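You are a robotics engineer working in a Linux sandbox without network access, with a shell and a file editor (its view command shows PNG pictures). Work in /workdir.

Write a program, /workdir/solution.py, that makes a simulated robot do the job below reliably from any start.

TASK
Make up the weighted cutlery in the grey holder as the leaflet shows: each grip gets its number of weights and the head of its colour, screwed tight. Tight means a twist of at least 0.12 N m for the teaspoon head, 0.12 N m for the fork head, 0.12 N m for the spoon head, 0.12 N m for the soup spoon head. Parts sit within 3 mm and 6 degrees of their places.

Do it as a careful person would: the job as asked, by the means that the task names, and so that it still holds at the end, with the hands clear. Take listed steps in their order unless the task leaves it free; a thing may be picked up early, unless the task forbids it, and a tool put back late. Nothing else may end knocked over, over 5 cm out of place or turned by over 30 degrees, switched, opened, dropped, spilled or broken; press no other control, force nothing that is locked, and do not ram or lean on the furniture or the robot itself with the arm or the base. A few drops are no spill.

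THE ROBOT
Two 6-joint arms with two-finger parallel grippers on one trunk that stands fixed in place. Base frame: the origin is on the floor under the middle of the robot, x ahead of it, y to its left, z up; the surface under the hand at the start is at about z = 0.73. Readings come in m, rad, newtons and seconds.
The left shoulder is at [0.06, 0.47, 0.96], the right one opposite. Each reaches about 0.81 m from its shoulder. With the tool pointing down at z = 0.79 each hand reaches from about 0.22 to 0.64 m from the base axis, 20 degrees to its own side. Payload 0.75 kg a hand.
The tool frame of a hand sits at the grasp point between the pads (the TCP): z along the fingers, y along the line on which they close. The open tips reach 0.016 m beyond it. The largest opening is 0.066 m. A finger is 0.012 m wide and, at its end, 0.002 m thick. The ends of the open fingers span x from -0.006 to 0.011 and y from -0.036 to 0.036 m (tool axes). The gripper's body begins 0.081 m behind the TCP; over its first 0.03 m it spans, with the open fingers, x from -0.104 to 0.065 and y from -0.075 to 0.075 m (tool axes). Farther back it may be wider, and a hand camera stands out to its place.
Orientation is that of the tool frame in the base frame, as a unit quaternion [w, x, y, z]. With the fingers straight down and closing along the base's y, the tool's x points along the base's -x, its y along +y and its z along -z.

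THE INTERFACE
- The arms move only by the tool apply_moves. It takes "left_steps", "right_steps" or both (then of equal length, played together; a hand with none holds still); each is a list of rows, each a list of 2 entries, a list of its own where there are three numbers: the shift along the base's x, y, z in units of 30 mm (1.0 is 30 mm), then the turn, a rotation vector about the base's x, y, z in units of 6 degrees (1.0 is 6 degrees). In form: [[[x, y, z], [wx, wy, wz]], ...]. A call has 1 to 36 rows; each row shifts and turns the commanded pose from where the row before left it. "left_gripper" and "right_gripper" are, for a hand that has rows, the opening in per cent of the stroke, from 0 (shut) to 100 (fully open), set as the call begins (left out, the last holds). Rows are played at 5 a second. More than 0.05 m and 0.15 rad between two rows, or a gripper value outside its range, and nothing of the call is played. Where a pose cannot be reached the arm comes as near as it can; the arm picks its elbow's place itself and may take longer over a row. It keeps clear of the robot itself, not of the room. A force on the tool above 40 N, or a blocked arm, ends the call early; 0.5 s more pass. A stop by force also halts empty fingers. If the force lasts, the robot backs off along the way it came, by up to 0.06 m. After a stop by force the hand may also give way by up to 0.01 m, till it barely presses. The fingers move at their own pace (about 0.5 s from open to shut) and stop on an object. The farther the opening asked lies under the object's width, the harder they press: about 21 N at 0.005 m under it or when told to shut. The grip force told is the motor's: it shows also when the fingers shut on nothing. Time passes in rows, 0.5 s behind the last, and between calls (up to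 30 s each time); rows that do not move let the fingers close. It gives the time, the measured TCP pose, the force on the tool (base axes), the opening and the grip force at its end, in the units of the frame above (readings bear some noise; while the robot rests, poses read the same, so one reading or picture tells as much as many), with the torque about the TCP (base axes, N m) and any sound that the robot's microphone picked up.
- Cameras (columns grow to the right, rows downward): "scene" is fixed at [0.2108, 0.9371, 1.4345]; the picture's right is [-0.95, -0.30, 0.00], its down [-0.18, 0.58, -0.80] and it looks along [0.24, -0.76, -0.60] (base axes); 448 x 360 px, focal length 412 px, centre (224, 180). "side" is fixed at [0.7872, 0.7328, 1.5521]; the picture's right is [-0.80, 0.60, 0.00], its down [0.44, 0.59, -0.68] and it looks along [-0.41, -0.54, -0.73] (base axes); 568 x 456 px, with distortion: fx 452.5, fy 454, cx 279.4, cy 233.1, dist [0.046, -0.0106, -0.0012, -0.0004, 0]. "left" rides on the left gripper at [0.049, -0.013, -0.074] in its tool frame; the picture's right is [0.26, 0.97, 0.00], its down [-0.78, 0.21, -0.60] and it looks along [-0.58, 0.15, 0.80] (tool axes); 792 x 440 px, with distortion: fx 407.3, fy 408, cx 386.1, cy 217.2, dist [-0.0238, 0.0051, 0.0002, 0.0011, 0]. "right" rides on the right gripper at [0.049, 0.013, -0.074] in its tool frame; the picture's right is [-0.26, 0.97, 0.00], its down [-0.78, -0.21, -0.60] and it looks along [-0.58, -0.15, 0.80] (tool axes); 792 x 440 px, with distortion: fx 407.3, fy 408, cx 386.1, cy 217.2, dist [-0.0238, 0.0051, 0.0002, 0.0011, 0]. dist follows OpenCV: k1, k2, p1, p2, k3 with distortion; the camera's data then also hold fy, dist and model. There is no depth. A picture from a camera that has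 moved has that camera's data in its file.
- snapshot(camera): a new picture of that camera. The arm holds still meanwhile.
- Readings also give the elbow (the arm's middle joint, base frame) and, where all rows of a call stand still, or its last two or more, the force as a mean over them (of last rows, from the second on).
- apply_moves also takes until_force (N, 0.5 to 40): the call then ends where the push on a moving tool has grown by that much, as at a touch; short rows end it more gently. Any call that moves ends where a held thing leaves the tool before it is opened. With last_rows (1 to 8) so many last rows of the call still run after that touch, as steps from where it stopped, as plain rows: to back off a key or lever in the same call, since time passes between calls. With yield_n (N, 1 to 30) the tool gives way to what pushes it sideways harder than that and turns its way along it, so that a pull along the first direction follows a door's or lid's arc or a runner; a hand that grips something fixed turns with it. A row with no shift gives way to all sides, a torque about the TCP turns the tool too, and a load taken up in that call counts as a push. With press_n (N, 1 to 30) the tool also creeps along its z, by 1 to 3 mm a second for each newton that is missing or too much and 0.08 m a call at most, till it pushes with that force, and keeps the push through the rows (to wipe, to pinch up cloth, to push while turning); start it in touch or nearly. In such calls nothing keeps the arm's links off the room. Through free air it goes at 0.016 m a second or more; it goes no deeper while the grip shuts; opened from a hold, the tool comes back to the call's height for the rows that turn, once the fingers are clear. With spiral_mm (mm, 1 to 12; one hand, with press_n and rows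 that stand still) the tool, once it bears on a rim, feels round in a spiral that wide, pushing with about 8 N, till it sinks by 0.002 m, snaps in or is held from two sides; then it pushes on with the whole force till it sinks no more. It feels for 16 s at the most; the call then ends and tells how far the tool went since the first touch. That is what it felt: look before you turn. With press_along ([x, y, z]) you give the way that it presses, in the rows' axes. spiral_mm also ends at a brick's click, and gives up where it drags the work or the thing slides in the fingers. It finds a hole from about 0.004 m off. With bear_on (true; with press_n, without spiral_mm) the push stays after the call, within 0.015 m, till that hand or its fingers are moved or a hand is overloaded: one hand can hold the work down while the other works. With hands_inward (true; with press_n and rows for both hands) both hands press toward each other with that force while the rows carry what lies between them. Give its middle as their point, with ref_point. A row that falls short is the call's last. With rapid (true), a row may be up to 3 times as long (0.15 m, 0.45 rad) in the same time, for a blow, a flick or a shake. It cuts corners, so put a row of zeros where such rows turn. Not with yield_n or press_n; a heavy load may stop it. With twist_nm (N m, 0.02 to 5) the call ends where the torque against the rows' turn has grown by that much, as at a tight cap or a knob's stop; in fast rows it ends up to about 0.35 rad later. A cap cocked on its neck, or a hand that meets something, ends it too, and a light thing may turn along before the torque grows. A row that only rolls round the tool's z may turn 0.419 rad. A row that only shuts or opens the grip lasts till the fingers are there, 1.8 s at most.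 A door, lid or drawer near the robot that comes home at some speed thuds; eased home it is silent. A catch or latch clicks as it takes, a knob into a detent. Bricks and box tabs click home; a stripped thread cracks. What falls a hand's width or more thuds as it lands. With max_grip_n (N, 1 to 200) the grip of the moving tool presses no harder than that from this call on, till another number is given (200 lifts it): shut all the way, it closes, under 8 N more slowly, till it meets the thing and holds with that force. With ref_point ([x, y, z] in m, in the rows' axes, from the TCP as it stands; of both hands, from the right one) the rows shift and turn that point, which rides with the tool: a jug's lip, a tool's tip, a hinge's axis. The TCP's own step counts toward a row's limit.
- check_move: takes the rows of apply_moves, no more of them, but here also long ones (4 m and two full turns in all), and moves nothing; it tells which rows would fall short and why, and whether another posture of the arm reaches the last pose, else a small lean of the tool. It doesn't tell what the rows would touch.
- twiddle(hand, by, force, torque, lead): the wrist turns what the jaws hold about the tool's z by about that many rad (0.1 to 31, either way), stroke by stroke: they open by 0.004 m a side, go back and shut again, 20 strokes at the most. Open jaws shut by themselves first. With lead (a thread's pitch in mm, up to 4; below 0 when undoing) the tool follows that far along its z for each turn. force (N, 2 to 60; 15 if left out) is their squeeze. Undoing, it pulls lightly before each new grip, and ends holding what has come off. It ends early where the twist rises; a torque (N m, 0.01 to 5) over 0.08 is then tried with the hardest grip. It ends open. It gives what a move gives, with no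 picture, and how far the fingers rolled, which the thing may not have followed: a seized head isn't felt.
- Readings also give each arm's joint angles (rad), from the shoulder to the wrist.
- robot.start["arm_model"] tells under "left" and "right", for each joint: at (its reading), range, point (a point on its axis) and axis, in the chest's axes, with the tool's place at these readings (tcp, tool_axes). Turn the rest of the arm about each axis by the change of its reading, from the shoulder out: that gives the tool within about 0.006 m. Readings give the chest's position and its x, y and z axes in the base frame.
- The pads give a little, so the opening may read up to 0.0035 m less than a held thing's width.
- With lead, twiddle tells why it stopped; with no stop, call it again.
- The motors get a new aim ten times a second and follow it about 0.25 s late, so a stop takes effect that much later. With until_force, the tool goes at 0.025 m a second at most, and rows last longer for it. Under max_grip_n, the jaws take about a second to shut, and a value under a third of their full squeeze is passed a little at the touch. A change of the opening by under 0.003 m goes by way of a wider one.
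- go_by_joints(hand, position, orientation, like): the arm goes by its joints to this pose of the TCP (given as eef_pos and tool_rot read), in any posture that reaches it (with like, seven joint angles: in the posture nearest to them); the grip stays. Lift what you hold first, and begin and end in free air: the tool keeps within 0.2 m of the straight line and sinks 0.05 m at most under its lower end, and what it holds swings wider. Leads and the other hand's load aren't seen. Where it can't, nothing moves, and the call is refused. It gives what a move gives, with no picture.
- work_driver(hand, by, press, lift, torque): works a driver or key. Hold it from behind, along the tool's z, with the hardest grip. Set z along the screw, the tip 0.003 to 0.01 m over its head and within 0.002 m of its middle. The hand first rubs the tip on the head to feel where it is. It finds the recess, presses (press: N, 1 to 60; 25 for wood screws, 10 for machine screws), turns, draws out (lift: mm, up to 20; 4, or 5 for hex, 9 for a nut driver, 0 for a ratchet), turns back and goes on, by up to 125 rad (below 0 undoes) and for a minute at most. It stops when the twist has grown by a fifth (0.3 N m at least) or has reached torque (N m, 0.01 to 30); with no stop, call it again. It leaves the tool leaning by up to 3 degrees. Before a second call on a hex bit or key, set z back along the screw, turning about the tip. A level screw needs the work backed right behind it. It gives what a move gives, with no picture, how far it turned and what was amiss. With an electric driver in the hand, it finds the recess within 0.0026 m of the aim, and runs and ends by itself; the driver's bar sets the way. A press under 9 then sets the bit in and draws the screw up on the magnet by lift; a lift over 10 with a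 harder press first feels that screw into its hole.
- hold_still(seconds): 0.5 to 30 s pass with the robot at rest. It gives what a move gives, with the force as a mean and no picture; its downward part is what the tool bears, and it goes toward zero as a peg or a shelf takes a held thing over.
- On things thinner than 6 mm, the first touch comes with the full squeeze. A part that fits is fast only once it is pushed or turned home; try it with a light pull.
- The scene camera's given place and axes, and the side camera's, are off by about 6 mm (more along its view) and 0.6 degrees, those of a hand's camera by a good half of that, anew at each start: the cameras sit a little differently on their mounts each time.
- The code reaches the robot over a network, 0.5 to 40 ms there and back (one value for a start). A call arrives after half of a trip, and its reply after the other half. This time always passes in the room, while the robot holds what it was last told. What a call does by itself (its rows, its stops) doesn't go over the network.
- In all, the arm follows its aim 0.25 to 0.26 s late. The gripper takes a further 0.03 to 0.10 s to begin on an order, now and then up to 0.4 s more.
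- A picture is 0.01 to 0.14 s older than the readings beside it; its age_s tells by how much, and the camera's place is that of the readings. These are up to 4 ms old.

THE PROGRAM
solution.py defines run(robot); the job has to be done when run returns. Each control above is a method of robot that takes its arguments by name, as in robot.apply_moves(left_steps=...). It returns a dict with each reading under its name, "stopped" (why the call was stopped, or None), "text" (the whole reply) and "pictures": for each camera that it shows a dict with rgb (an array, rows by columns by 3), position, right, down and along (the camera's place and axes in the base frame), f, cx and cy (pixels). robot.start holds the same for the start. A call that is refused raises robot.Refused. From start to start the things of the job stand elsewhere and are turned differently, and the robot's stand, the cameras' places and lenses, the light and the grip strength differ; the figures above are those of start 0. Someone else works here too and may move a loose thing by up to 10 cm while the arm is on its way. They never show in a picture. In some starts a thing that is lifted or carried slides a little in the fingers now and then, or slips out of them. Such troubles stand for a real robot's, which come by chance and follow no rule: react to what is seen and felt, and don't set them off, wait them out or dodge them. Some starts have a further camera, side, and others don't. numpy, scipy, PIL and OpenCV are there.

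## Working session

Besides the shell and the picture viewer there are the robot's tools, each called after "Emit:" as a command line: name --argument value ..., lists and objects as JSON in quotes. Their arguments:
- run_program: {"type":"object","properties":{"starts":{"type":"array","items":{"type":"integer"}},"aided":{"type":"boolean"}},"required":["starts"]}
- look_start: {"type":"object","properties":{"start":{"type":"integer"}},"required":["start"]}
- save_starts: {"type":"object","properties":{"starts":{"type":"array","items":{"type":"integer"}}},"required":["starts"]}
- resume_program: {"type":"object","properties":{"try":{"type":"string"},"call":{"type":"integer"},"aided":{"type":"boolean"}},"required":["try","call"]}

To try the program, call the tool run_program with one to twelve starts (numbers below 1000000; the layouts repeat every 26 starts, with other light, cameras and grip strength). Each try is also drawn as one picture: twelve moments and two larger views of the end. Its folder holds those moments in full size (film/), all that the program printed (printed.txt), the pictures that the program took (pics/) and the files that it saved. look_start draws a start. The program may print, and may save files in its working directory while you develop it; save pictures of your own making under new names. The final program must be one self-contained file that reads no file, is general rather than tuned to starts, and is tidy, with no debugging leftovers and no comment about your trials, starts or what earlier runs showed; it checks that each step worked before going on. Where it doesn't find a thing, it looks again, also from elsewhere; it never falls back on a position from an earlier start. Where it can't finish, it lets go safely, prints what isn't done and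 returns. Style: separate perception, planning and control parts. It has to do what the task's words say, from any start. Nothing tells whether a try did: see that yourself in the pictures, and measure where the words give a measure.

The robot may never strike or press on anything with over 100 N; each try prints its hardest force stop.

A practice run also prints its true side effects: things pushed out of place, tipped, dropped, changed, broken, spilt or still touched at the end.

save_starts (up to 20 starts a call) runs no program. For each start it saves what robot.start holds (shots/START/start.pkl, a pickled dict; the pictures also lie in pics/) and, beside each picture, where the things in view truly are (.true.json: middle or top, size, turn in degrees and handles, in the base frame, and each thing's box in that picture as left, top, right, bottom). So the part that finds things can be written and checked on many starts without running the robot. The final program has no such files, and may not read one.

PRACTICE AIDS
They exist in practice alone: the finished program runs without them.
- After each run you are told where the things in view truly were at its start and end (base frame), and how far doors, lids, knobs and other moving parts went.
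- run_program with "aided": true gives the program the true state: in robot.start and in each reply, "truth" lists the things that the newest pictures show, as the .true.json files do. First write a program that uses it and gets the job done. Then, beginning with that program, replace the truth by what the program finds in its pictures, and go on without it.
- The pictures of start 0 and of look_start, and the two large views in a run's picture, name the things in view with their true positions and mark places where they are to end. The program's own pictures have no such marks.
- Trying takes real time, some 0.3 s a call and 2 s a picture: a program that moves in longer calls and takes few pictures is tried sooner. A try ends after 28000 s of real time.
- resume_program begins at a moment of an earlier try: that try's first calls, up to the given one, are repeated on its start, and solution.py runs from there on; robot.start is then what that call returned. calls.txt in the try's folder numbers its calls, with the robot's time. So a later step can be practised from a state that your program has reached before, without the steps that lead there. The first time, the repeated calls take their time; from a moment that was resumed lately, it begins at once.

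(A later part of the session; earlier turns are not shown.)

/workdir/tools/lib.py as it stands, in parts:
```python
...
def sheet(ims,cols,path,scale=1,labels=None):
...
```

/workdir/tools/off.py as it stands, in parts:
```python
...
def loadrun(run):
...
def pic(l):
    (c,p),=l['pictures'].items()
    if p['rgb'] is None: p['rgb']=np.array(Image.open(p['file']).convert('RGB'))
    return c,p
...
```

```bash
cd /workdir; cat src/b_kinematics.py; cat tools/plansim.py; cat tools/dev.py; cat tools/off.py
```

```text
# ======================================================================================
# Kinematics
# ======================================================================================

FINGER_END = 15.5 * MM
PAD_X = 3.5 * MM


def finger_bodies(width):
    """Corners of the convex pieces of both fingers in the tool frame, at an opening."""
    blade = np.array([[x, y, FINGER_END] for x in (-0.5 * MM, 9 * MM) for y in (0, 2 * MM)]
                     + [[x, y, -47 * MM] for x in (-23 * MM, 22 * MM) for y in (4.5 * MM, 28 * MM)])
    knuckle = box(np.array([-29, 6.5, -72]) * MM, np.array([29, 30, -47]) * MM)
    return [(piece + EY * width / 2) * [1, side, 1] for piece in (blade, knuckle) for side in (-1, 1)]


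def tool_turn(azimuth, lean):
    """Fingers down, then leaned to point towards the azimuth; they close along a level line."""
    return about(EZ, azimuth) @ about(EY, np.pi - np.asarray(lean, float))


class Arm:
    """One arm: its nominal chain, and what the pictures have shown about how it departs from it.

    errors holds six joint offsets, the sag of the three pitch joints under their load, a shift of
    the shoulder, and the turn and shift of the camera on its mount.
    """

    SPREAD = np.r_[np.array([1.5, 0.8, 1.0, 4.0, 1.0, 4.0, 0.05, 0.3, 0.6]) * DEG,
                   np.array([6, 6, 6]) * MM, np.full(3, 0.3 * DEG), np.full(3, 3.5 * MM)]
    MOUNT = slice(12, 18)

    def __init__(self, hand, start):
        model = start["arm_model"][hand]
        points, limits = np.array(model["point"]), np.delete(model["range"], 2, 0)
        self.hand = hand
        self.sign = np.sign(model["axis"][0][2])
        self.shoulder = points[1] + start["chest position"]
        self.low, self.high = limits.T
        upper = about(EY, -model["at"][1]) @ about(EZ, -self.sign * model["at"][0]) @ (points[3] - points[1])
        self.upper = upper * [1, 0, 1]
        self.forearm = np.linalg.norm(points[5] - points[3])
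        self.wrist = np.linalg.norm(model["tcp"] - points[5])
        picture = start["pictures"][hand]
        tool = pose(np.transpose(model["tool_axes"]), start[hand + "_eef_pos"])
        self.mount = inverse(tool) @ pose(camera_axes(picture), picture["position"])
        self.errors = np.zeros(18)
        self.prior = np.zeros(18)
        self.information = np.diag(self.SPREAD ** -2.0)

    def chain(self, joints):
        """A point on each joint's axis, the axes, and the tool's pose."""
        q, s = np.moveaxis(joints, -1, 0), self.sign
        waist = about(EZ, s * q[0])
        upper = waist @ about(EY, q[1])
        fore = upper @ about(EY, q[2])
        rolled = fore @ about(EZ, s * q[3])
        tool = rolled @ about(EY, q[4]) @ about(EZ, s * q[5])
        elbow = self.shoulder + upper @ self.upper
        wrist = elbow + fore[..., 2] * self.forearm
        shoulder = np.broadcast_to(self.shoulder, elbow.shape)
        points = np.stack([shoulder, shoulder, elbow, wrist, wrist, wrist], -2)
        axes = np.stack([s * waist[..., 2], waist[..., 1], waist[..., 1], s * fore[..., 2],
                         rolled[..., 1], s * tool[..., 2]], -2)
        return points, axes, pose(tool, wrist + tool[..., 2] * self.wrist)

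    def forward(self, joints):
        return self.chain(joints)[2]

    def loads(self, joints):
        """Rough gravity torque on the shoulder, elbow and wrist pitch."""
        points, axes, tool = self.chain(joints)
        shoulder, elbow, wrist = points[..., 1, :], points[..., 2, :], points[..., 3, :]
        centres = [(shoulder + elbow) / 2, (elbow + wrist) / 2, (wrist + tool[..., :3, 3]) / 2]
        return np.stack([sum(np.sum(axes[..., j, :] * np.cross(c - points[..., j, :], -7.5 * EZ), -1)
                             for c in centres[k:]) for k, j in enumerate((1, 2, 4))], -1)

    def joint_errors(self, joints):
        out = np.zeros_like(joints) + self.errors[:6]
        out[..., [1, 2, 4]] += self.errors[6:9] * self.loads(joints)
        return out

    def true_pose(self, joints, read=None):
        """Where the tool truly is at these joint readings; read is the finer reading of its pose."""
        bent = shifted(self.forward(joints + self.joint_errors(joints)), self.errors[9:12])
        return bent if read is None else nudged(bent, difference(read, self.forward(joints)))

    def camera_mount(self):
        return nudged(self.mount, self.errors[self.MOUNT])

    def camera(self, joints, read):
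        """The camera's true poses, and how their twists change with the errors."""
        tool = self.true_pose(joints, read)
        camera = tool @ self.camera_mount()
        points, axes, _ = self.chain(joints + self.joint_errors(joints))
        slope = np.zeros((len(joints), 6, 18))
        slope[:, :3, :6] = transposed(axes)
        slope[:, 3:, :6] = transposed(np.cross(axes, camera[:, None, :3, 3] - points))
        slope[:, :, 6:9] = slope[:, :, [1, 2, 4]] * self.loads(joints)[:, None]
        slope[:, 3:, 9:12] = np.eye(3)
        slope[:, :3, 12:15] = slope[:, 3:, 15:18] = tool[:, :3, :3]
        return camera, slope

    def backward(self, tool):
        """Nominal joint angles for tool poses, elbow up and wrist bent down; NaN out of reach."""
        wrist = tool[..., :3, 3] - tool[..., :3, 2] * self.wrist - self.shoulder
        upper, crank = np.linalg.norm(self.upper), np.arctan2(self.upper[0], self.upper[2])
        cosine = (np.sum(wrist ** 2, -1) - upper ** 2 - self.forearm ** 2) / (2 * upper * self.forearm)
        bend = np.arccos(np.clip(cosine, -1, 1))
        waist = heading(wrist)
        pitch = (np.arctan2(np.hypot(wrist[..., 0], wrist[..., 1]), wrist[..., 2]) - crank
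                 - np.arctan2(self.forearm * np.sin(bend), upper + self.forearm * np.cos(bend)))
        rest = transposed(about(EZ, waist) @ about(EY, pitch + bend + crank)) @ tool[..., :3, :3]
        joints = np.stack([self.sign * waist, pitch, bend + crank, self.sign * heading(rest[..., 2]),
                           np.arccos(np.clip(rest[..., 2, 2], -1, 1)),
                           self.sign * np.arctan2(rest[..., 2, 1], -rest[..., 2, 0])], -1)
        return np.where(np.abs(cosine)[..., None] <= 1, joints, np.nan)

    def joints_for(self, tool):
        """Joint readings at which the tool truly has these poses; NaN out of reach."""
        joints = self.backward(shifted(tool, -self.errors[9:12]))
        return joints - self.joint_errors(np.nan_to_num(joints))

    def slack(self, joints):
        """How far postures keep from the joints' ends, a stretched arm and a straight wrist."""
        ends = np.minimum(joints - self.low, self.high - joints).min(-1)
        least = np.minimum(ends, np.minimum(joints[..., 2] - 0.45, joints[..., 4] - 0.15))
        return np.nan_to_num(np.minimum(least, 1.9 - np.abs(joints[..., 3])), nan=-1.0)


def camera_axes(picture):
    axes = np.transpose([picture["right"], picture["down"], picture["along"]])
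    return Rotation.from_matrix(axes).as_matrix()


def joints_read(reading, hand):
    return np.delete(reading[hand + "_joint angles"], 2)


def pose_read(reading, hand):
    turn = Rotation.from_quat(np.roll(reading[hand + "_tool_rot"], -1)).as_matrix()
    return pose(turn, reading[hand + "_eef_pos"])


from off import *
devload()
def surveys():
    out={}
    for d in sorted(glob.glob('/workdir/runs/*/ck_survey.pkl')):
        r=d.split('/')[-2]
        if int(r[:3])>=12: out.setdefault(int(r.split('start')[1])%26,r)
    return dict(sorted(out.items()))
def topview(w,size=560,extra=()):
    im=np.full((size,size,3),235,np.uint8); k=size/1.2
    px=lambda p:(np.c_[(0.68-p[:,1])*k,(1.0-p[:,0])*k]).astype(np.int32)
    col={'yellow':(230,200,0),'green':(0,150,0),'blue':(0,0,220),'red':(220,0,0),'brass':(150,100,0),'wood':(200,160,120),'grey':(110,110,110)}
    if w.leaflet is not None: cv2.polylines(im,[px(w.leaflet[[0,1,3,2]])],True,(0,0,0))
    for t in sorted(w.things,key=lambda t:t.kind not in('holder','rack')):
        for c in bulk(t.kind,t.colour): cv2.fillConvexPoly(im,cv2.convexHull(px(carried(t.pose,c))),col[t.colour])
    for a in w.arms.values(): cv2.circle(im,tuple(px(a.shoulder[None])[0].tolist()),4,(0,0,0),-1); cv2.circle(im,tuple(px(a.shoulder[None])[0].tolist()),int(.595*k),(150,150,150))
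    return im[int(.12*k):int(.85*k)]
def simulate(w,verbose=True,check_routes=True):
    log=[]; arms=list(w.arms.values()); at={a:parking(a) for a in arms}; t0=time.time(); worst=[0]
    def timed(f):
        t=time.time(); r=f(); worst[0]=max(worst[0],time.time()-t); return r
    def go(a,q,fig):
        for b in arms:
            if b is not a and np.abs(at[b]-parking(b)).max()>.2: go(b,parking(b),bare_hand(b,0.04))
        if check_routes and route(a,Room.of(w),fig,at[a],q) is None: log.append('NOROUTE')
        at[a]=q
    def do(move,final=None):
        pick,place=move; t=pick.thing; a=pick.arm
        go(a,a.joints_for(backed(pick.tool)),bare_hand(a,opening_for(t))); w.replace(t,None)
        at[a]=a.joints_for(shifted(pick.tool,EZ*LIFT))
        tools,sc=place.choices(a,Room.of(w),t,pick.held); g=tools[sc.argmax()]
        go(a,a.joints_for(shifted(g,EZ*place.hover)),Figure(a,2*HALF_WIDTH[t.kind],t,pick.held))
        at[a]=a.joints_for(backed(g,.03))
        tag=f'{t.colour[0] if t.kind!="weight" else ""}{t.kind[0].upper()}{a.hand[0]}{np.arccos(np.clip(-(pick.held[2,2]),-1,1))/DEG:.0f}'
        if place.anchor is None:
            w.things.append(Thing(t.kind,t.colour,place.pose)); log.append(f'[{tag}>{place.pose[0,3]:.2f},{place.pose[1,3]:.2f}]'); return None
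        log.append(tag); return t
    def fail(why): return False,' '.join(log)+' FAIL '+why+' t=%.0f'%(time.time()-t0)
    for n in range(17):
        m=Mover(w); walled=timed(m.walled_in); first=[t for t in walled if t.kind=='grip'][:1]
        rest=[t for t in walled if t not in first]
        move=timed(lambda:m.clearing(rest))
        if not move:
            if rest: log.append('STUCK:'+','.join(f'{t}{t.pose[:2,3]}' for t in rest))
            break
        do(move)
    else: return fail('clear loop')
    grips={}
    for n in range(20):
        if len(grips)==4: break
        due=[t for t in first if t in w.things] or sorted(w.loose('grip'),key=lambda t:list(RECIPE).index(t.colour))
        move=timed(lambda:Mover(w).towards([(t,Place.socket(w.holder,t.colour)) for t in due]))
        if not move: return fail('grips')
        t=do(move)
        if t: g=Thing('grip',t.colour,move[1].pose); g.seated=True; w.things.append(g); grips[t.colour]=g
    else: return fail('grip loop')
    for c,k in RECIPE.items():
        for n in range(14):
            if k==0: break
            move=timed(lambda:Mover(w).towards([(t,Place.bore(grips[c],'weight')) for t in sorted(w.loose('weight'),key=lambda t:-t.pose[1,3])]))
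            if not move: return fail('weights '+c+str([t.pose[:2,3] for t in w.loose('weight')]))
            if do(move): k-=1
        else: return fail('weight loop')
    for g in timed(lambda:head_order(arms,Room.of(w).without(*w.loose('head')),list(grips.values()))):
        for n in range(8):
            move=timed(lambda:Mover(w).towards([(t,Place.bore(g,'head')) for t in w.loose('head',g.colour)]))
            if not move: return fail('head '+g.colour)
            if do(move): break
        else: return fail('head loop')
        s=plan_strokes(arms,Room.of(w),g); w.things.append(head_on(g))
        if not s: return fail('strokes '+g.colour)
        log.append(f'({s.arm.hand[0]}{(s.first-s.last)/DEG:.0f})')
        go(s.arm,s.arm.joints_for(backed(head_on(g,THREAD_LENGTH).pose@tool_on_part(s.grasp,(s.first+s.last)/2))),bare_hand(s.arm,SCREW_OPENING))
    return True,' '.join(log)+' t=%.0f/%.0f'%(time.time()-t0,worst[0])
def one(item):
    s,r=item; w=ck(r,'survey')[0].world
    try: ok,txt=simulate(w)
    except Exception: import traceback; txt=traceback.format_exc()
    print(s,txt,flush=True)
if __name__=='__main__':
    import multiprocessing as mp
    R=surveys(); sel=[int(a) for a in sys.argv[1:]] or list(R)
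    with mp.Pool(2) as p: p.map(one,[(s,R[s]) for s in sel],1)
# ---- development only ----
import pickle, time, traceback
np.set_printoptions(precision=2, suppress=True, linewidth=200)
LOG = []; TIME_CAP = 1700
class Rec:
    def __init__(s, robot):
        s._r = robot; s.start = robot.start; s.Refused = robot.Refused; s._log('start', {}, robot.start)
    def _log(s, name, kw, r):
        d = {'time': LOG[-1]['time'] if LOG else 0, **{k: v for k, v in r.items() if k != 'pictures'}}
        d['pictures'] = {c: {**p, 'rgb': cv2.imencode('.png', p['rgb'])[1] if name == 'start' else None} for c, p in r.get('pictures', {}).items()}
        d['call'] = name; d['kw'] = kw; LOG.append(d)
    def __getattr__(s, name):
        f = getattr(s._r, name)
        def call(**kw):
            if LOG[-1]['time'] - LOG[0]['time'] > TIME_CAP: raise RuntimeError('dev time cap')
            r = f(**kw); s._log(name, kw, r); return r
        return call
def dump(**kw):
    pickle.dump(LOG, open('log.pkl', 'wb')); pickle.dump(kw, open('extra.pkl', 'wb'))
def state(w):
    return dict(things=[(t.kind, t.colour, t.pose, t.seated) for t in w.things], leaflet=w.leaflet, errors={h: a.errors for h, a in w.arms.items()})
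U = np.r_[[1 / DEG] * 3, [1000] * 3]
NOTES = []
def note(*a):
    NOTES.append(f'[{len(LOG) - 1}] ' + ' '.join(f'{x:.4g}' if isinstance(x, float) else str(x) for x in a))
    open('notes.txt', 'a').write(NOTES[-1] + '\n')
import copy, os
def save(w, name, **extra):
    """checkpoint for resume_program"""
    robots = {n: h.robot for n, h in w.hands.items()}
    class P(pickle.Pickler):
        def reducer_override(s, o):
            if isinstance(o, View):
                return (_bare, (), {k: v for k, v in o.__dict__.items() if k not in ('rgb', 'tints')})
            return NotImplemented
        def persistent_id(s, o):
            if isinstance(o, Rec): return 'robot'
            if isinstance(o, Shape): return ('shape',) + next(k for k in _KEYS if make_shape(*k) is o)
            if (isinstance(o, type) or callable(o)) and getattr(o, '__name__', None) in globals() and globals()[o.__name__] is o and getattr(o, '__module__', '') == __name__: return ('g', o.__name__)
            return None
    for h in w.hands.values(): h.reading = {k: v for k, v in h.reading.items() if k != 'pictures'}
    P(open(f'ck_{name}.pkl', 'wb')).dump((w, extra)); note('CHECKPOINT', name)
def _bare(): return View.__new__(View)
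_KEYS = [(k, c) for k in ('grip', 'head') for c in RECIPE] + [('weight', 'brass'), ('rack', 'wood'), ('holder', 'grey')]
def restore(path, robot):
    class Q(pickle.Unpickler):
        def persistent_load(s, p): return robot if p == 'robot' else make_shape(*p[1:]) if p[0] == 'shape' else globals()[p[1]]
    return Q(open(path, 'rb')).load()
def checkpoint(job, name):
    save(job, name); dump(**state(job.world))
import sys,os,time; sys.path.insert(0,'/workdir/tools'); sys.path.insert(0,'/workdir/tmp')
os.system('python3 /workdir/tools/build.py >/dev/null')
from lib import *
import sol as S
from sol import *
np.set_printoptions(precision=2,suppress=True,linewidth=200)
def baviews():
    V,X=pickle.load(open('/workdir/tmp/ba_004_start22.pkl','rb'))
    st=load(22); arms={h:Arm(h,st) for h in HANDS}; out=[]
    for v in V:
        w=View(arms[v['h']],v['d'],v['p']); w.true=pose(v['Rt'],v['tt']); w.nobs=v['nobs']; out.append(w)
    return arms,out,V[0]['d']['truth']
def draw(view,cam,items,sc=1,im=None):
    im=cv2.resize(view.rgb,None,fx=sc,fy=sc,interpolation=cv2.INTER_CUBIC) if im is None else im
    for shape,P in items:
        _,px,n,_=outline(view,shape,inverse(cam)@P)
        for a in px: 
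            x,y=((a+.5)*sc-.5).round().astype(int); im[max(y-1,0):y+1,max(x-1,0):x+1]=(255,0,255)
    return im
def crop(view,cam,P,shape,half=60,sc=4,items=None):
    c=view.project(carried(inverse(cam)@P,shape.middle)); im=draw(view,cam,items or [(shape,P)],sc)
    im=np.pad(im,((half*sc,)*2,(half*sc,)*2,(0,0))); x,y=(np.clip(c,0,view.size-1)*sc).astype(int)
    return im[y:y+2*half*sc,x:x+2*half*sc]
def fing(view): return (view.finger_solids(),np.full(4,DARK))
def compare(w,T,verbose=False):
    out=[]; used=set()
    for t in T:
        k=t['name'].split()[-1]; c=np.array(t['centre'])
        if k not in('grip','weight','head'): continue
        def cen(x): return carried(x.pose,EZ*{'grip':GRIP_LENGTH,'weight':WEIGHT_LENGTH,'head':t['size'][2]}[k]/2)
        L=[x for x in w.things if x.kind==k]
        x=min(L,key=lambda x:np.linalg.norm(cen(x)-c)) if L else None
        if x is None or np.linalg.norm(cen(x)-c)>.02: out.append(f'MISSING {t["name"]} {c}'); continue
        d=(cen(x)-c)*1000; y=wrapped(heading(x.pose[:3,0])/DEG-t['yaw'],90) if k=='grip' else 0
        if verbose or np.abs(d).max()>1.5 or abs(y)>3: out.append(f'{x} {d.round(1)} yaw {y:.0f}')
    n={k:len([x for x in w.things if x.kind==k]) for k in('grip','weight','head','rack','holder')}
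    return f'{list(n.values())} lying {[str(x) for x in w.things if not x.upright]} '+'; '.join(out)
def loadrun(run):
    d=f'/workdir/runs/{run}'; L=pickle.load(open(d+'/log.pkl','rb')); last={}
    files=sorted((f for f in glob.glob(d+'/pics/*.png') if not os.path.basename(f).startswith('000')),key=lambda f:int(os.path.basename(f).split('_')[0]))
    n=sum(p['rgb'] is None for l in L for p in l['pictures'].values()); files=iter(files[max(len(files)-n,0):])
    for i,l in enumerate(L):
        for c,p in l['pictures'].items():
            if p['rgb'] is not None: p['rgb']=cv2.imdecode(p['rgb'],1)
            else: p['file']=next(files,None)
        last={**last,**l}; L[i]=last
    return L,pickle.load(open(d+'/extra.pkl','rb'))
def pic(l):
    (c,p),=l['pictures'].items()
    if p['rgb'] is None: p['rgb']=np.array(Image.open(p['file']).convert('RGB'))
    return c,p
def runviews(run,n=None):
    L,X=loadrun(run); arms={h:Arm(h,L[0]) for h in HANDS}; V=[]
    for i,l in enumerate(L):
        if l['call']=='snapshot' and (n is None or len(V)<n):
            c,p=pic(l); v=View(arms[c],l,p); v.call=i; V.append(v)
    return L,X,arms,V
def devload():
    exec(open('/workdir/tools/dev.py').read(), S.__dict__); S.note=lambda *a: print(*a)
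def ck(run,name):
    if not hasattr(S,'restore'): devload()
    return S.restore(f'/workdir/runs/{run}/ck_{name}.pkl',None)
def surveyed(run,n=16):
    L,X,arms,V=runviews(run,n); w=World(arms); w.leaflet=X['leaflet']
    cams,err=pickle.load(open(f'/workdir/tmp/cams_{run}.pkl','rb'))
    for h in HANDS: arms[h].errors=err[h]
    for v,c in zip(V,cams): v.camera=c
    return L,X,w,V
U = np.r_[[1 / DEG] * 3, [1000] * 3]
```

```bash
cd /workdir; sed -n 1,200p src/c_vision.py; cat tmp/t11.py; cat tmp/v1.py; cat tools/build.py; cat tools/ed.py; tail -30 tmp/full.py
```

```text
# ======================================================================================
# Perception: pictures, outlines and their fit
# ======================================================================================

LIGHT, DARK, RED, GOLD, GREEN, BLUE, WOOD = range(7)
TINT = {"yellow": GOLD, "green": GREEN, "blue": BLUE, "red": RED, "brass": GOLD, "wood": WOOD}
LABEL_X, LABEL_HALF = -34.1 * MM, np.array([8.2, 29.5, 0]) * MM


def socket_place(colour):
    """The middle of a socket's floor in the holder's frame."""
    return np.array([0.0, (1.5 - list(RECIPE).index(colour)) * SOCKET_PITCH, PLATE_TOP])


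def label_place(colour):
    return socket_place(colour) + EX * LABEL_X


class Shape:
    """A thing's look: convex pieces, each with a tint, and coarse solids that hide what is behind."""

    def __init__(self, pieces):
        self.pieces = pieces
        slabs = np.array([EX, EY, EZ, unit(EX + EY), unit(EX - EY), EZ])
        normals = np.r_[slabs, -slabs]
        self.solids = np.array([np.c_[normals, -(corners @ normals.T).max(0)] for corners, _ in pieces])
        self.tints = np.array([tint for _, tint in pieces])
        corners = np.concatenate([corners for corners, _ in pieces])
        self.middle = (corners.min(0) + corners.max(0)) / 2
        self.radius = np.linalg.norm(corners - self.middle, axis=1).max()


@functools.cache
def make_shape(kind, colour):
    if kind == "grip":
        half = GRIP_SIDE / 2
        return Shape([(rounded_box([-half, -half, 0], [half, half, GRIP_LENGTH], 5 * MM), TINT[colour])])
    if kind == "weight":
        r, h, c = WEIGHT_RADIUS, WEIGHT_LENGTH, 1 * MM
        return Shape([(lathe([(r - c, 0), (r, c), (r, h - c), (r - c, h)]), GOLD)])
    if kind == "head":
        r = COLLAR_RADIUS
        collar = lathe([(r, STUB_LENGTH), (r, COLLAR_TOP), (r / 2, COLLAR_TOP + 4 * MM)])
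        stub = lathe([(STUB_RADIUS - MM, 0), (STUB_RADIUS, MM), (STUB_RADIUS, STUB_LENGTH)])
        return Shape([(collar, TINT[colour]), (stub, TINT[colour])])
    if kind == "rack":
        return Shape([(box(RACK_SIZE * [-0.5, -0.5, 0], RACK_SIZE * [0.5, 0.5, 1]), WOOD)])
    pieces = [(box([-11.8, side * 131.7, 0], [11.8, side * 153.7, 3]) * MM, DARK) for side in (-1, 1)]
    pieces += [(box([-45.3, y, 0], [27.65, y + 87.8, 6.3]) * MM, DARK) for y in (-131.7, -43.9, 43.9)]
    for name in RECIPE:
        half = SOCKET_SIDE / 2
        pieces += [(socket_place(name) + box([-half, -half, 0], [half, half, SOCKET_RIM - PLATE_TOP]), DARK),
                   (label_place(name) + box(-LABEL_HALF, LABEL_HALF), TINT[name])]
    return Shape(pieces)


def planes_in(frame, solids):
    """Solids given in a frame, expressed in the frame's parent."""
    normals = solids[..., :3] @ frame[:3, :3].T
    return np.concatenate([normals, solids[..., 3:] - normals @ frame[:3, 3:]], -1)


def ray_depths(rays, solids):
    """For rays (x, y, 1) from the camera: the depth at which each enters each solid, or infinity."""
    planes = solids.transpose(1, 0, 2).astype(np.float32)
    slope = planes[..., :3] @ rays.T.astype(np.float32) + np.float32(1e-12)
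    depth = -planes[..., 3:] / slope
    enter, leave = np.where(slope < 0, depth, 0).max(0), np.where(slope > 0, depth, np.inf).min(0)
    return np.where(enter <= leave, enter, np.inf).T


class View:
    """One picture of a hand camera, split into tints, with the arm's readings at that moment."""

    def __init__(self, arm, reading, picture):
        self.arm = arm
        self.joints = joints_read(reading, arm.hand)
        self.read = pose(camera_axes(picture) @ arm.mount[:3, :3].T, reading[arm.hand + "_eef_pos"])
        self.width = reading[arm.hand + "_grip_width"]
        self.focal = np.array([picture["f"], picture.get("fy", picture["f"])])
        self.centre = np.array([picture["cx"], picture["cy"]])
        self.distortion = np.array(picture.get("dist", np.zeros(5)), float)
        self.rgb = np.ascontiguousarray(picture["rgb"])
        self.size = np.array(self.rgb.shape[1::-1])
        self.white, self.tints = self.split(self.rgb)
        self.fingers = np.array([faces(corners) for corners in finger_bodies(self.width)])
        self.jitter = np.zeros(6)
        self.camera = arm.true_pose(self.joints, self.read) @ arm.camera_mount()

    @staticmethod
    def split(rgb):
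        """The colour of the table, and each pixel's tint after balancing by it."""
        image = cv2.GaussianBlur(rgb, (0, 0), 0.6).astype(np.float32)
        sample = image[::4, ::4].reshape(-1, 3)
        plain = sample[sample.min(1) >= 0.7 * sample.max(1)]
        white = np.median(plain[plain.max(1) >= 0.6 * np.percentile(plain.max(1), 95)], 0) + 1
        hue, saturation, value = cv2.split(cv2.cvtColor(image / white, cv2.COLOR_RGB2HSV))
        tints = np.where(value < 0.47, DARK, LIGHT).astype(np.uint8)
        lit = saturation * value > 0.05
        for tint, low, high, least in ((RED, 0, 16, 0.42), (RED, 340, 360, 0.42), (WOOD, 22, 39, 0.25),
                                       (GOLD, 36, 62, 0.54), (GREEN, 100, 165, 0.34), (BLUE, 200, 245, 0.42)):
            tints[lit & (hue >= low) & (hue <= high) & (saturation > least)] = tint
        return white, tints

    def drop_picture(self):
        self.rgb = self.tints = None

    def local(self, frame):
        """A pose as the arm's model has to aim at it, near where this picture was taken."""
        modelled = self.arm.true_pose(self.joints, self.read) @ self.arm.camera_mount()
        return modelled @ inverse(self.camera) @ frame

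    def project(self, points):
        """Pixels of points given in the camera's frame."""
        depth = np.maximum(points[..., 2], 1e-3)
        x, y = points[..., 0] / depth, points[..., 1] / depth
        k1, k2, p1, p2, _ = self.distortion
        square = np.minimum(x * x + y * y, 4.0)
        scale = 1 + square * (k1 + k2 * square) + 2 * (p2 * x + p1 * y)
        return np.stack([x * scale + p2 * square, y * scale + p1 * square], -1) * self.focal + self.centre

    def rays(self, pixels):
        rays = np.concatenate([(pixels - self.centre) / self.focal, np.ones_like(pixels[..., :1])], -1)
        for _ in range(3):
            rays[..., :2] += (pixels - self.project(rays)) / self.focal
        return rays

    def on_level(self, pixels, z):
        """Where the rays through these pixels meet a level plane."""
        rays, eye = self.rays(np.asarray(pixels, float)) @ self.camera[:3, :3].T, self.camera[:3, 3]
        return eye + rays * (z - eye[2]) / np.minimum(rays[..., 2:], -0.02)

    def contains(self, pixels, border=3):
        return np.all((pixels >= border) & (pixels <= self.size - 1 - border), -1)

    def sample(self, image, pixels, how=cv2.INTER_LINEAR):
        return cv2.remap(image, pixels.astype(np.float32), None, how, borderMode=cv2.BORDER_REPLICATE)

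    def finger_solids(self):
        return planes_in(inverse(self.arm.camera_mount()), self.fingers)

    def free_of_fingers(self):
        """A mask of the pixels that are well clear of the fingers."""
        coarse = grid(np.arange(0, self.size[1], 8.0), np.arange(0, self.size[0], 8.0))[:, ::-1] + 4
        free = np.isinf(ray_depths(self.rays(coarse), self.finger_solids())).all(1)
        free = cv2.erode(free.reshape(-1, len(range(0, self.size[0], 8))).astype(np.uint8), np.ones((5, 5)))
        return cv2.resize(free, None, fx=8, fy=8, interpolation=cv2.INTER_NEAREST)

    def sharpened(self, pixels, normals, offsets):
        """Edge offsets along the normals, refined to the middle of the step in colour."""
        steps = np.arange(-2.5, 2.6, 0.5)
        for _ in range(2):
            line = pixels[:, None] + (offsets[:, None] + steps)[..., None] * normals[:, None]
            profile = self.sample(self.rgb, line).astype(float)
            rise = np.einsum("nsc,nc->ns", np.diff(profile, axis=1), profile[:, -1] - profile[:, 0])
            rise = np.maximum(rise, 0) ** 1.5 + 1e-9
            offsets = offsets + rise @ (steps[1:] - 0.25) / rise.sum(1)
        return offsets

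    def edges(self, pixels, normals, tints, reach):
        """Along each normal, the nearest place where the tint ends, and whether there is one."""
        steps = np.arange(-reach - 2, reach + 3)
        line = pixels[:, None] + steps[:, None] * normals[:, None]
        seen = self.sample(self.tints, line, cv2.INTER_NEAREST)
        inside = seen == tints[:, None]
        outside = ~inside & self.contains(line, 0)
        ends = inside[:, :-3] & inside[:, 1:-2] & outside[:, 2:-1] & outside[:, 3:]
        places = steps[1:-2] + 0.5
        nearest = np.where(ends, np.abs(places), np.inf).argmin(1)
        return self.sharpened(pixels, normals, places[nearest]), ends.any(1)


def outline(view, shape, placed):
    """Points on the outlines of a shape placed in the camera's frame: place, pixel, normal, piece."""
    found = []
    for index, (corners, _) in enumerate(shape.pieces):
        points = carried(placed, corners)
        if points[:, 2].min() < 0.01:
            continue
        flat = points[:, :2] / points[:, 2:] * view.focal
        order = cv2.convexHull(flat.astype(np.float32), returnPoints=False).ravel()
        run = np.r_[0, np.cumsum(np.linalg.norm(np.roll(flat[order], -1, 0) - flat[order], axis=1))]
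        if run[-1] < 12:
            continue
        at = np.arange(1.0, run[-1], np.clip(run[-1] / 70, 3.0, 9.0))
        side = np.searchsorted(run, at, "right") - 1
        start, end = points[order[side]], points[np.roll(order, -1)[side]]
        share = ((at - run[side]) / (run[side + 1] - run[side]))[:, None]
        share = share * start[:, 2:] / (share * start[:, 2:] + (1 - share) * end[:, 2:])
        found.append(np.c_[start + share * (end - start), end - start, np.full(len(at), index)])
    found = np.concatenate(found) if found else np.zeros((0, 7))
    pixels = view.project(found[:, :3])
    found, pixels = found[view.contains(pixels)], pixels[view.contains(pixels)]
    along = unit(view.project(found[:, :3] + 1e-4 * unit(found[:, 3:6])) - pixels)
    return found[:, :3], pixels, along[:, ::-1] * [1, -1], found[:, 6].astype(int)


def pixel_slopes(view, places, normals, origin):
    """How pixels move along their normals when the points are nudged about an origin."""
    pull = np.c_[normals * view.focal, -np.sum(normals * view.focal * places[:, :2], 1) / places[:, 2]]
from plansim import *
R=surveys(); cases=[(0,'head','red',None),(3,'head','red',None),(12,'head','red',None),(4,'head','red',None),(5,'head','yellow',None),(2,'weight',None,(.61,.01)),(5,'weight',None,(.58,-.02)),(12,'weight',None,(.58,.06))]
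def best(w,t,grasps,op):
    room=Room.of(w); room=room.without(*[x for x in w.things if x.kind in HALF_WIDTH]); out=[]
    for g in grasps:
        for arm in w.arms.values():
            az=np.arange(0,360,3)*DEG; q=arm.joints_for(t.pose@tool_on_part(g,az)); ok=arm.slack(q)>.02
            if ok.any():
                c=room.clearance(bare_hand(arm,op),q[ok]); out.append((c.max()*1000,arm.hand[0],g.lean/DEG,az[ok][c.argmax()]/DEG))
    out.sort(reverse=True); return ' '.join(f'{a:.1f}({b}{l:.0f}@{z:.0f})' for a,b,l,z in out[:3])
if __name__=='__main__':
  ims=[]
  for s,k,c,xy in cases:
    w=ck(R[s],'survey')[0].world; t=min(w.loose(k,c),key=lambda t:np.linalg.norm(t.pose[:2,3]-xy) if xy else 0)
    print(s,t,t.pose[:3,3]*1000,'in holder',carried(inverse(w.holder.pose),t.pose[:3,3])*1000)
    if k=='head':
        for h,d,op in((26,8,45),(28,11,36),(45,10,25),(HEAD_LENGTH[c]/MM-15,5,30)): print('   ',h,d,op,best(w,t,[Grasp(h*MM,d*MM,l*DEG) for l in range(0 if h>50 else 36,86,3)],op*MM))
    else:
        for h,d,op in((14.5,10,33.5),(17,12,26)): print('   ',h,d,op,best(w,t,[Grasp(h*MM,d*MM,l*DEG) for l in range(20,70,2)],op*MM))
    if len(ims)<6 and s not in [i[0] for i in ims]: ims.append((s,topview(w,800)[60:,150:650]))
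  sheet([i[1][:330] for i in ims],3,'/workdir/tmp/v.png',1,[i[0] for i in ims])
from off import *
run=sys.argv[1]; calls=[int(a) for a in sys.argv[2:]]
L,X=loadrun(run)
calls=[max(k for k in range(1,c+1) if L[k]['call']=='snapshot') for c in calls]
sheet([pic(L[c])[1]['rgb'] for c in calls],2 if len(calls)<7 else 3,'/workdir/tmp/v.png',1 if len(calls)<7 else 0.75,calls); print(calls)
import sys,glob
parts=sorted(glob.glob('/workdir/src/[a-z]_*.py'))
src='\n\n'.join(open(p).read().rstrip('\n')+'\n' for p in parts)
open('/workdir/tmp/sol.py','w').write(src)
if len(sys.argv)>1:
    extra=''.join('\n\n'+open(p).read() for p in sys.argv[1:] if p!='final')
    open('/workdir/solution.py','w').write(src+extra)
print(len(src.splitlines()),'lines')
def sub(p, *pairs):
    p='/workdir/src/'+p; s=open(p).read()
    for a,b in zip(pairs[::2],pairs[1::2]):
        assert a in s,(p,a)
        s=s.replace(a,b)
    open(p,'w').write(s)
def between(p,a,b,new):
    p='/workdir/src/'+p; s=open(p).read(); i=s.index(a); j=s.index(b,i) if b else len(s); open(p,'w').write(s[:i]+new+s[j:])
RESUME = None
def run(robot):
    robot = Rec(robot); t0 = time.time()
    job = restore('/workdir/runs/%s/ck_%s.pkl' % RESUME, robot)[0] if RESUME else Job(robot)
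    try:
        finish(job, robot)
    except Exception:
        traceback.print_exc(limit=-3)
    import resource
    print('real %.0f cpu %.0f mem %.0f setbacks %d' % (time.time() - t0, time.process_time(), resource.getrusage(0).ru_maxrss / 1000, sum('SETBACK' in n for n in NOTES)))
    dump(**state(job.world))
```

```bash
cd /workdir; ls runs | tail -40; grep -n "head" runs/015*start1/notes.txt | head -30
```

```text
006_start9
007_start3
008_start0
008_start22
009_start0
010_start0
011_start0
012_start0
012_start12
012_start22
012_start3
013_start22
014_start1
014_start10
014_start2
014_start4
014_start5
014_start6
014_start7
014_start8
014_start9
015_start1
015_start11
015_start13
015_start14
015_start15
015_start22
015_start6
015_start8
016_start22
017_start22
018_start16
018_start17
018_start18
018_start19
018_start20
018_start21
018_start23
018_start24
018_start25
```

```bash
cd /workdir; grep -n "head" runs/015_start1/notes.txt | head -12;  grep -n "head" runs/015_start6/notes.txt | head -8; ls runs/015_start1 runs/018_start20; cat runs/018_start20/printed.txt | head
```

```text
20:[72] PLAN red head [ 0.58 -0.  ] right lean 43 [ 0.33 -0.14]
22:[80] pick red head [-0.03  0.48  0.11  0.64 -0.17  0.04] width 0.0266
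28:[91] confirm red head True [-0.5  -1.    0.    0.17 -0.55  1.08]
175:[383] PLAN blue head [ 0.64 -0.35] right lean 46 direct
177:[391] pick blue head [-0.55  0.02 -0.08  1.12 -0.   -0.4 ] width 0.0261
185:[410] confirm blue head True [ 0.91 -0.11  0.   -0.08 -1.02  1.42]
329:[762] SETBACK the blue head does not come up tight None
468:[1106] SETBACK the blue head does not come up tight None
runs/015_start1:
calls.txt
ck_grip1.pkl
ck_grip2.pkl
ck_grip3.pkl
ck_grip4.pkl
ck_survey.pkl
ck_weight_yellow1.pkl
extra.pkl
film
film.png
log.pkl
notes.txt
pics
printed.txt
solution.py

runs/018_start20:
calls.txt
ck_survey.pkl
extra.pkl
film
film.png
log.pkl
notes.txt
pics
printed.txt
solution.py
[4, 10, 4, 1] ['blue head'] cpu 31
```

```bash
cd /workdir; ./py tmp/v1.py 015_start1 76 82 91 388 && ./py tmp/t11.py 2>&1 | head -0; ./py tmp/v1.py 015_start1 76 82 91 388
```

```text
Traceback (most recent call last):
  File "/workdir/tmp/v1.py", line 4, in <module>
    calls=[max(k for k in range(1,c+1) if L[k]['call']=='snapshot') for c in calls]
           ~~~^^^^^^^^^^^^^^^^^^^^^^^^^^^^^^^^^^^^^^^^^^^^^^^^^^^^^
  File "/workdir/tmp/v1.py", line 4, in <genexpr>
    calls=[max(k for k in range(1,c+1) if L[k]['call']=='snapshot') for c in calls]
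                                          ~^^^
IndexError: list index out of range
Traceback (most recent call last):
  File "/workdir/tmp/v1.py", line 4, in <module>
    calls=[max(k for k in range(1,c+1) if L[k]['call']=='snapshot') for c in calls]
           ~~~^^^^^^^^^^^^^^^^^^^^^^^^^^^^^^^^^^^^^^^^^^^^^^^^^^^^^
  File "/workdir/tmp/v1.py", line 4, in <genexpr>
    calls=[max(k for k in range(1,c+1) if L[k]['call']=='snapshot') for c in calls]
                                          ~^^^
IndexError: list index out of range
```

```bash
cd /workdir; ./py - <<'E'
from off import *
for r in ('015_start1','015_start6','015_start8','015_start11','015_start13','015_start14','015_start15','015_start22'):
    L,X=loadrun(r); print(r,len(L),len(glob.glob(f'/workdir/runs/{r}/pics/*.png')))
E
ls runs/015_start1/pics | sed -n 1,50p | tr '\n' ' '
```

```text
015_start1 301 65
015_start6 3605 119
015_start8 369 84
015_start11 233 60
015_start13 1420 126
015_start14 1264 125
015_start15 3290 119
015_start22 1245 120
000_left.json 000_left.png 000_right.json 000_right.png 000_scene.json 000_scene.png 000_side.json 000_side.png 004_left.json 004_left.png 006_left.json 006_left.png 009_left.json 009_left.png 011_left.json 011_left.png 014_left.json 014_left.png 017_left.json 017_left.png 021_right.json 021_right.png 023_right.json 023_right.png 026_right.json 026_right.png 028_right.json 028_right.png 031_right.json 031_right.png 033_right.json 033_right.png 036_right.json 036_right.png 038_right.json 038_right.png 042_left.json 042_left.png 045_left.json 045_left.png 050_right.json 050_right.png 057_right.json 057_right.png 062_right.json 062_right.png 072_right.json 072_right.png 078_left.json 078_left.png 
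```

```bash
cd /workdir; grep -n "PLAN.*head\|pick.*head\|confirm.*head" runs/015_start{13,14,22,6}/notes.txt | head -20
```

```text
runs/015_start13/notes.txt:22:[84] PLAN yellow head [0.63 0.05] left lean 46 [0.27 0.08]
runs/015_start13/notes.txt:24:[91] pick yellow head [ 0.01  0.4   0.06 -0.61 -0.04  0.47] width 0.0266
runs/015_start13/notes.txt:30:[102] confirm yellow head True [ 0.62 -1.22 -0.   -0.51  0.12  0.68]
runs/015_start13/notes.txt:165:[380] PLAN green head [ 0.55 -0.12] right lean 50 [0.33 0.  ]
runs/015_start13/notes.txt:167:[386] pick green head [ 0.1  -0.03 -0.36  1.51  1.46  1.8 ] width 0.0264
runs/015_start13/notes.txt:173:[397] confirm green head True [-0.92 -0.33 -0.    0.14 -0.4   0.82]
runs/015_start13/notes.txt:184:[415] PLAN blue head [ 0.46 -0.25] right lean 49 direct
runs/015_start13/notes.txt:186:[421] pick blue head [ 0.07  0.24 -0.39 -0.41 -0.39  0.11] width 0.0262
runs/015_start13/notes.txt:194:[442] confirm blue head True [ 0.24  0.15 -0.   -1.49 -1.63  1.35]
runs/015_start14/notes.txt:181:[385] PLAN green head [ 0.51 -0.19] right lean 46 direct
runs/015_start14/notes.txt:183:[393] pick green head [-0.02 -0.44 -0.44  1.49  0.33  0.53] width 0.0267
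runs/015_start14/notes.txt:191:[413] confirm green head True [ 0.79 -0.29 -0.   -0.82 -1.37  1.56]
runs/015_start22/notes.txt:179:[399] PLAN blue head [ 0.3  -0.12] left lean 50 direct
runs/015_start22/notes.txt:181:[407] pick blue head [ 0.65 -0.65 -0.29 -0.85  0.72 -1.27] width 0.0265
runs/015_start22/notes.txt:189:[426] confirm blue head True [ 0.01 -0.32  0.   -1.16  0.08  1.34]
runs/015_start6/notes.txt:20:[72] PLAN red head [ 0.58 -0.  ] right lean 43 [ 0.33 -0.14]
runs/015_start6/notes.txt:22:[80] pick red head [-0.03  0.48  0.11  0.64 -0.17  0.04] width 0.0266
runs/015_start6/notes.txt:28:[91] confirm red head True [-0.5  -1.    0.    0.17 -0.55  1.08]
runs/015_start6/notes.txt:175:[383] PLAN blue head [ 0.64 -0.35] right lean 46 direct
runs/015_start6/notes.txt:177:[391] pick blue head [-0.55  0.02 -0.08  1.12 -0.   -0.4 ] width 0.0261
```

```bash
cd /workdir; ./py - <<'E'
from off import *
ims=[];lab=[]
for r,cs in (('015_start13',(88,93,384,388)),('015_start6',(77,82))):
    L,X=loadrun(r)
    for c in cs:
        c=max(k for k in range(1,c+1) if L[k]['call']=='snapshot'); ims.append(pic(L[c])[1]['rgb']); lab.append(f'{r} {c}')
sheet(ims,2,'/workdir/tmp/v.png',1,lab)
E
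```

```text
(no output)
```

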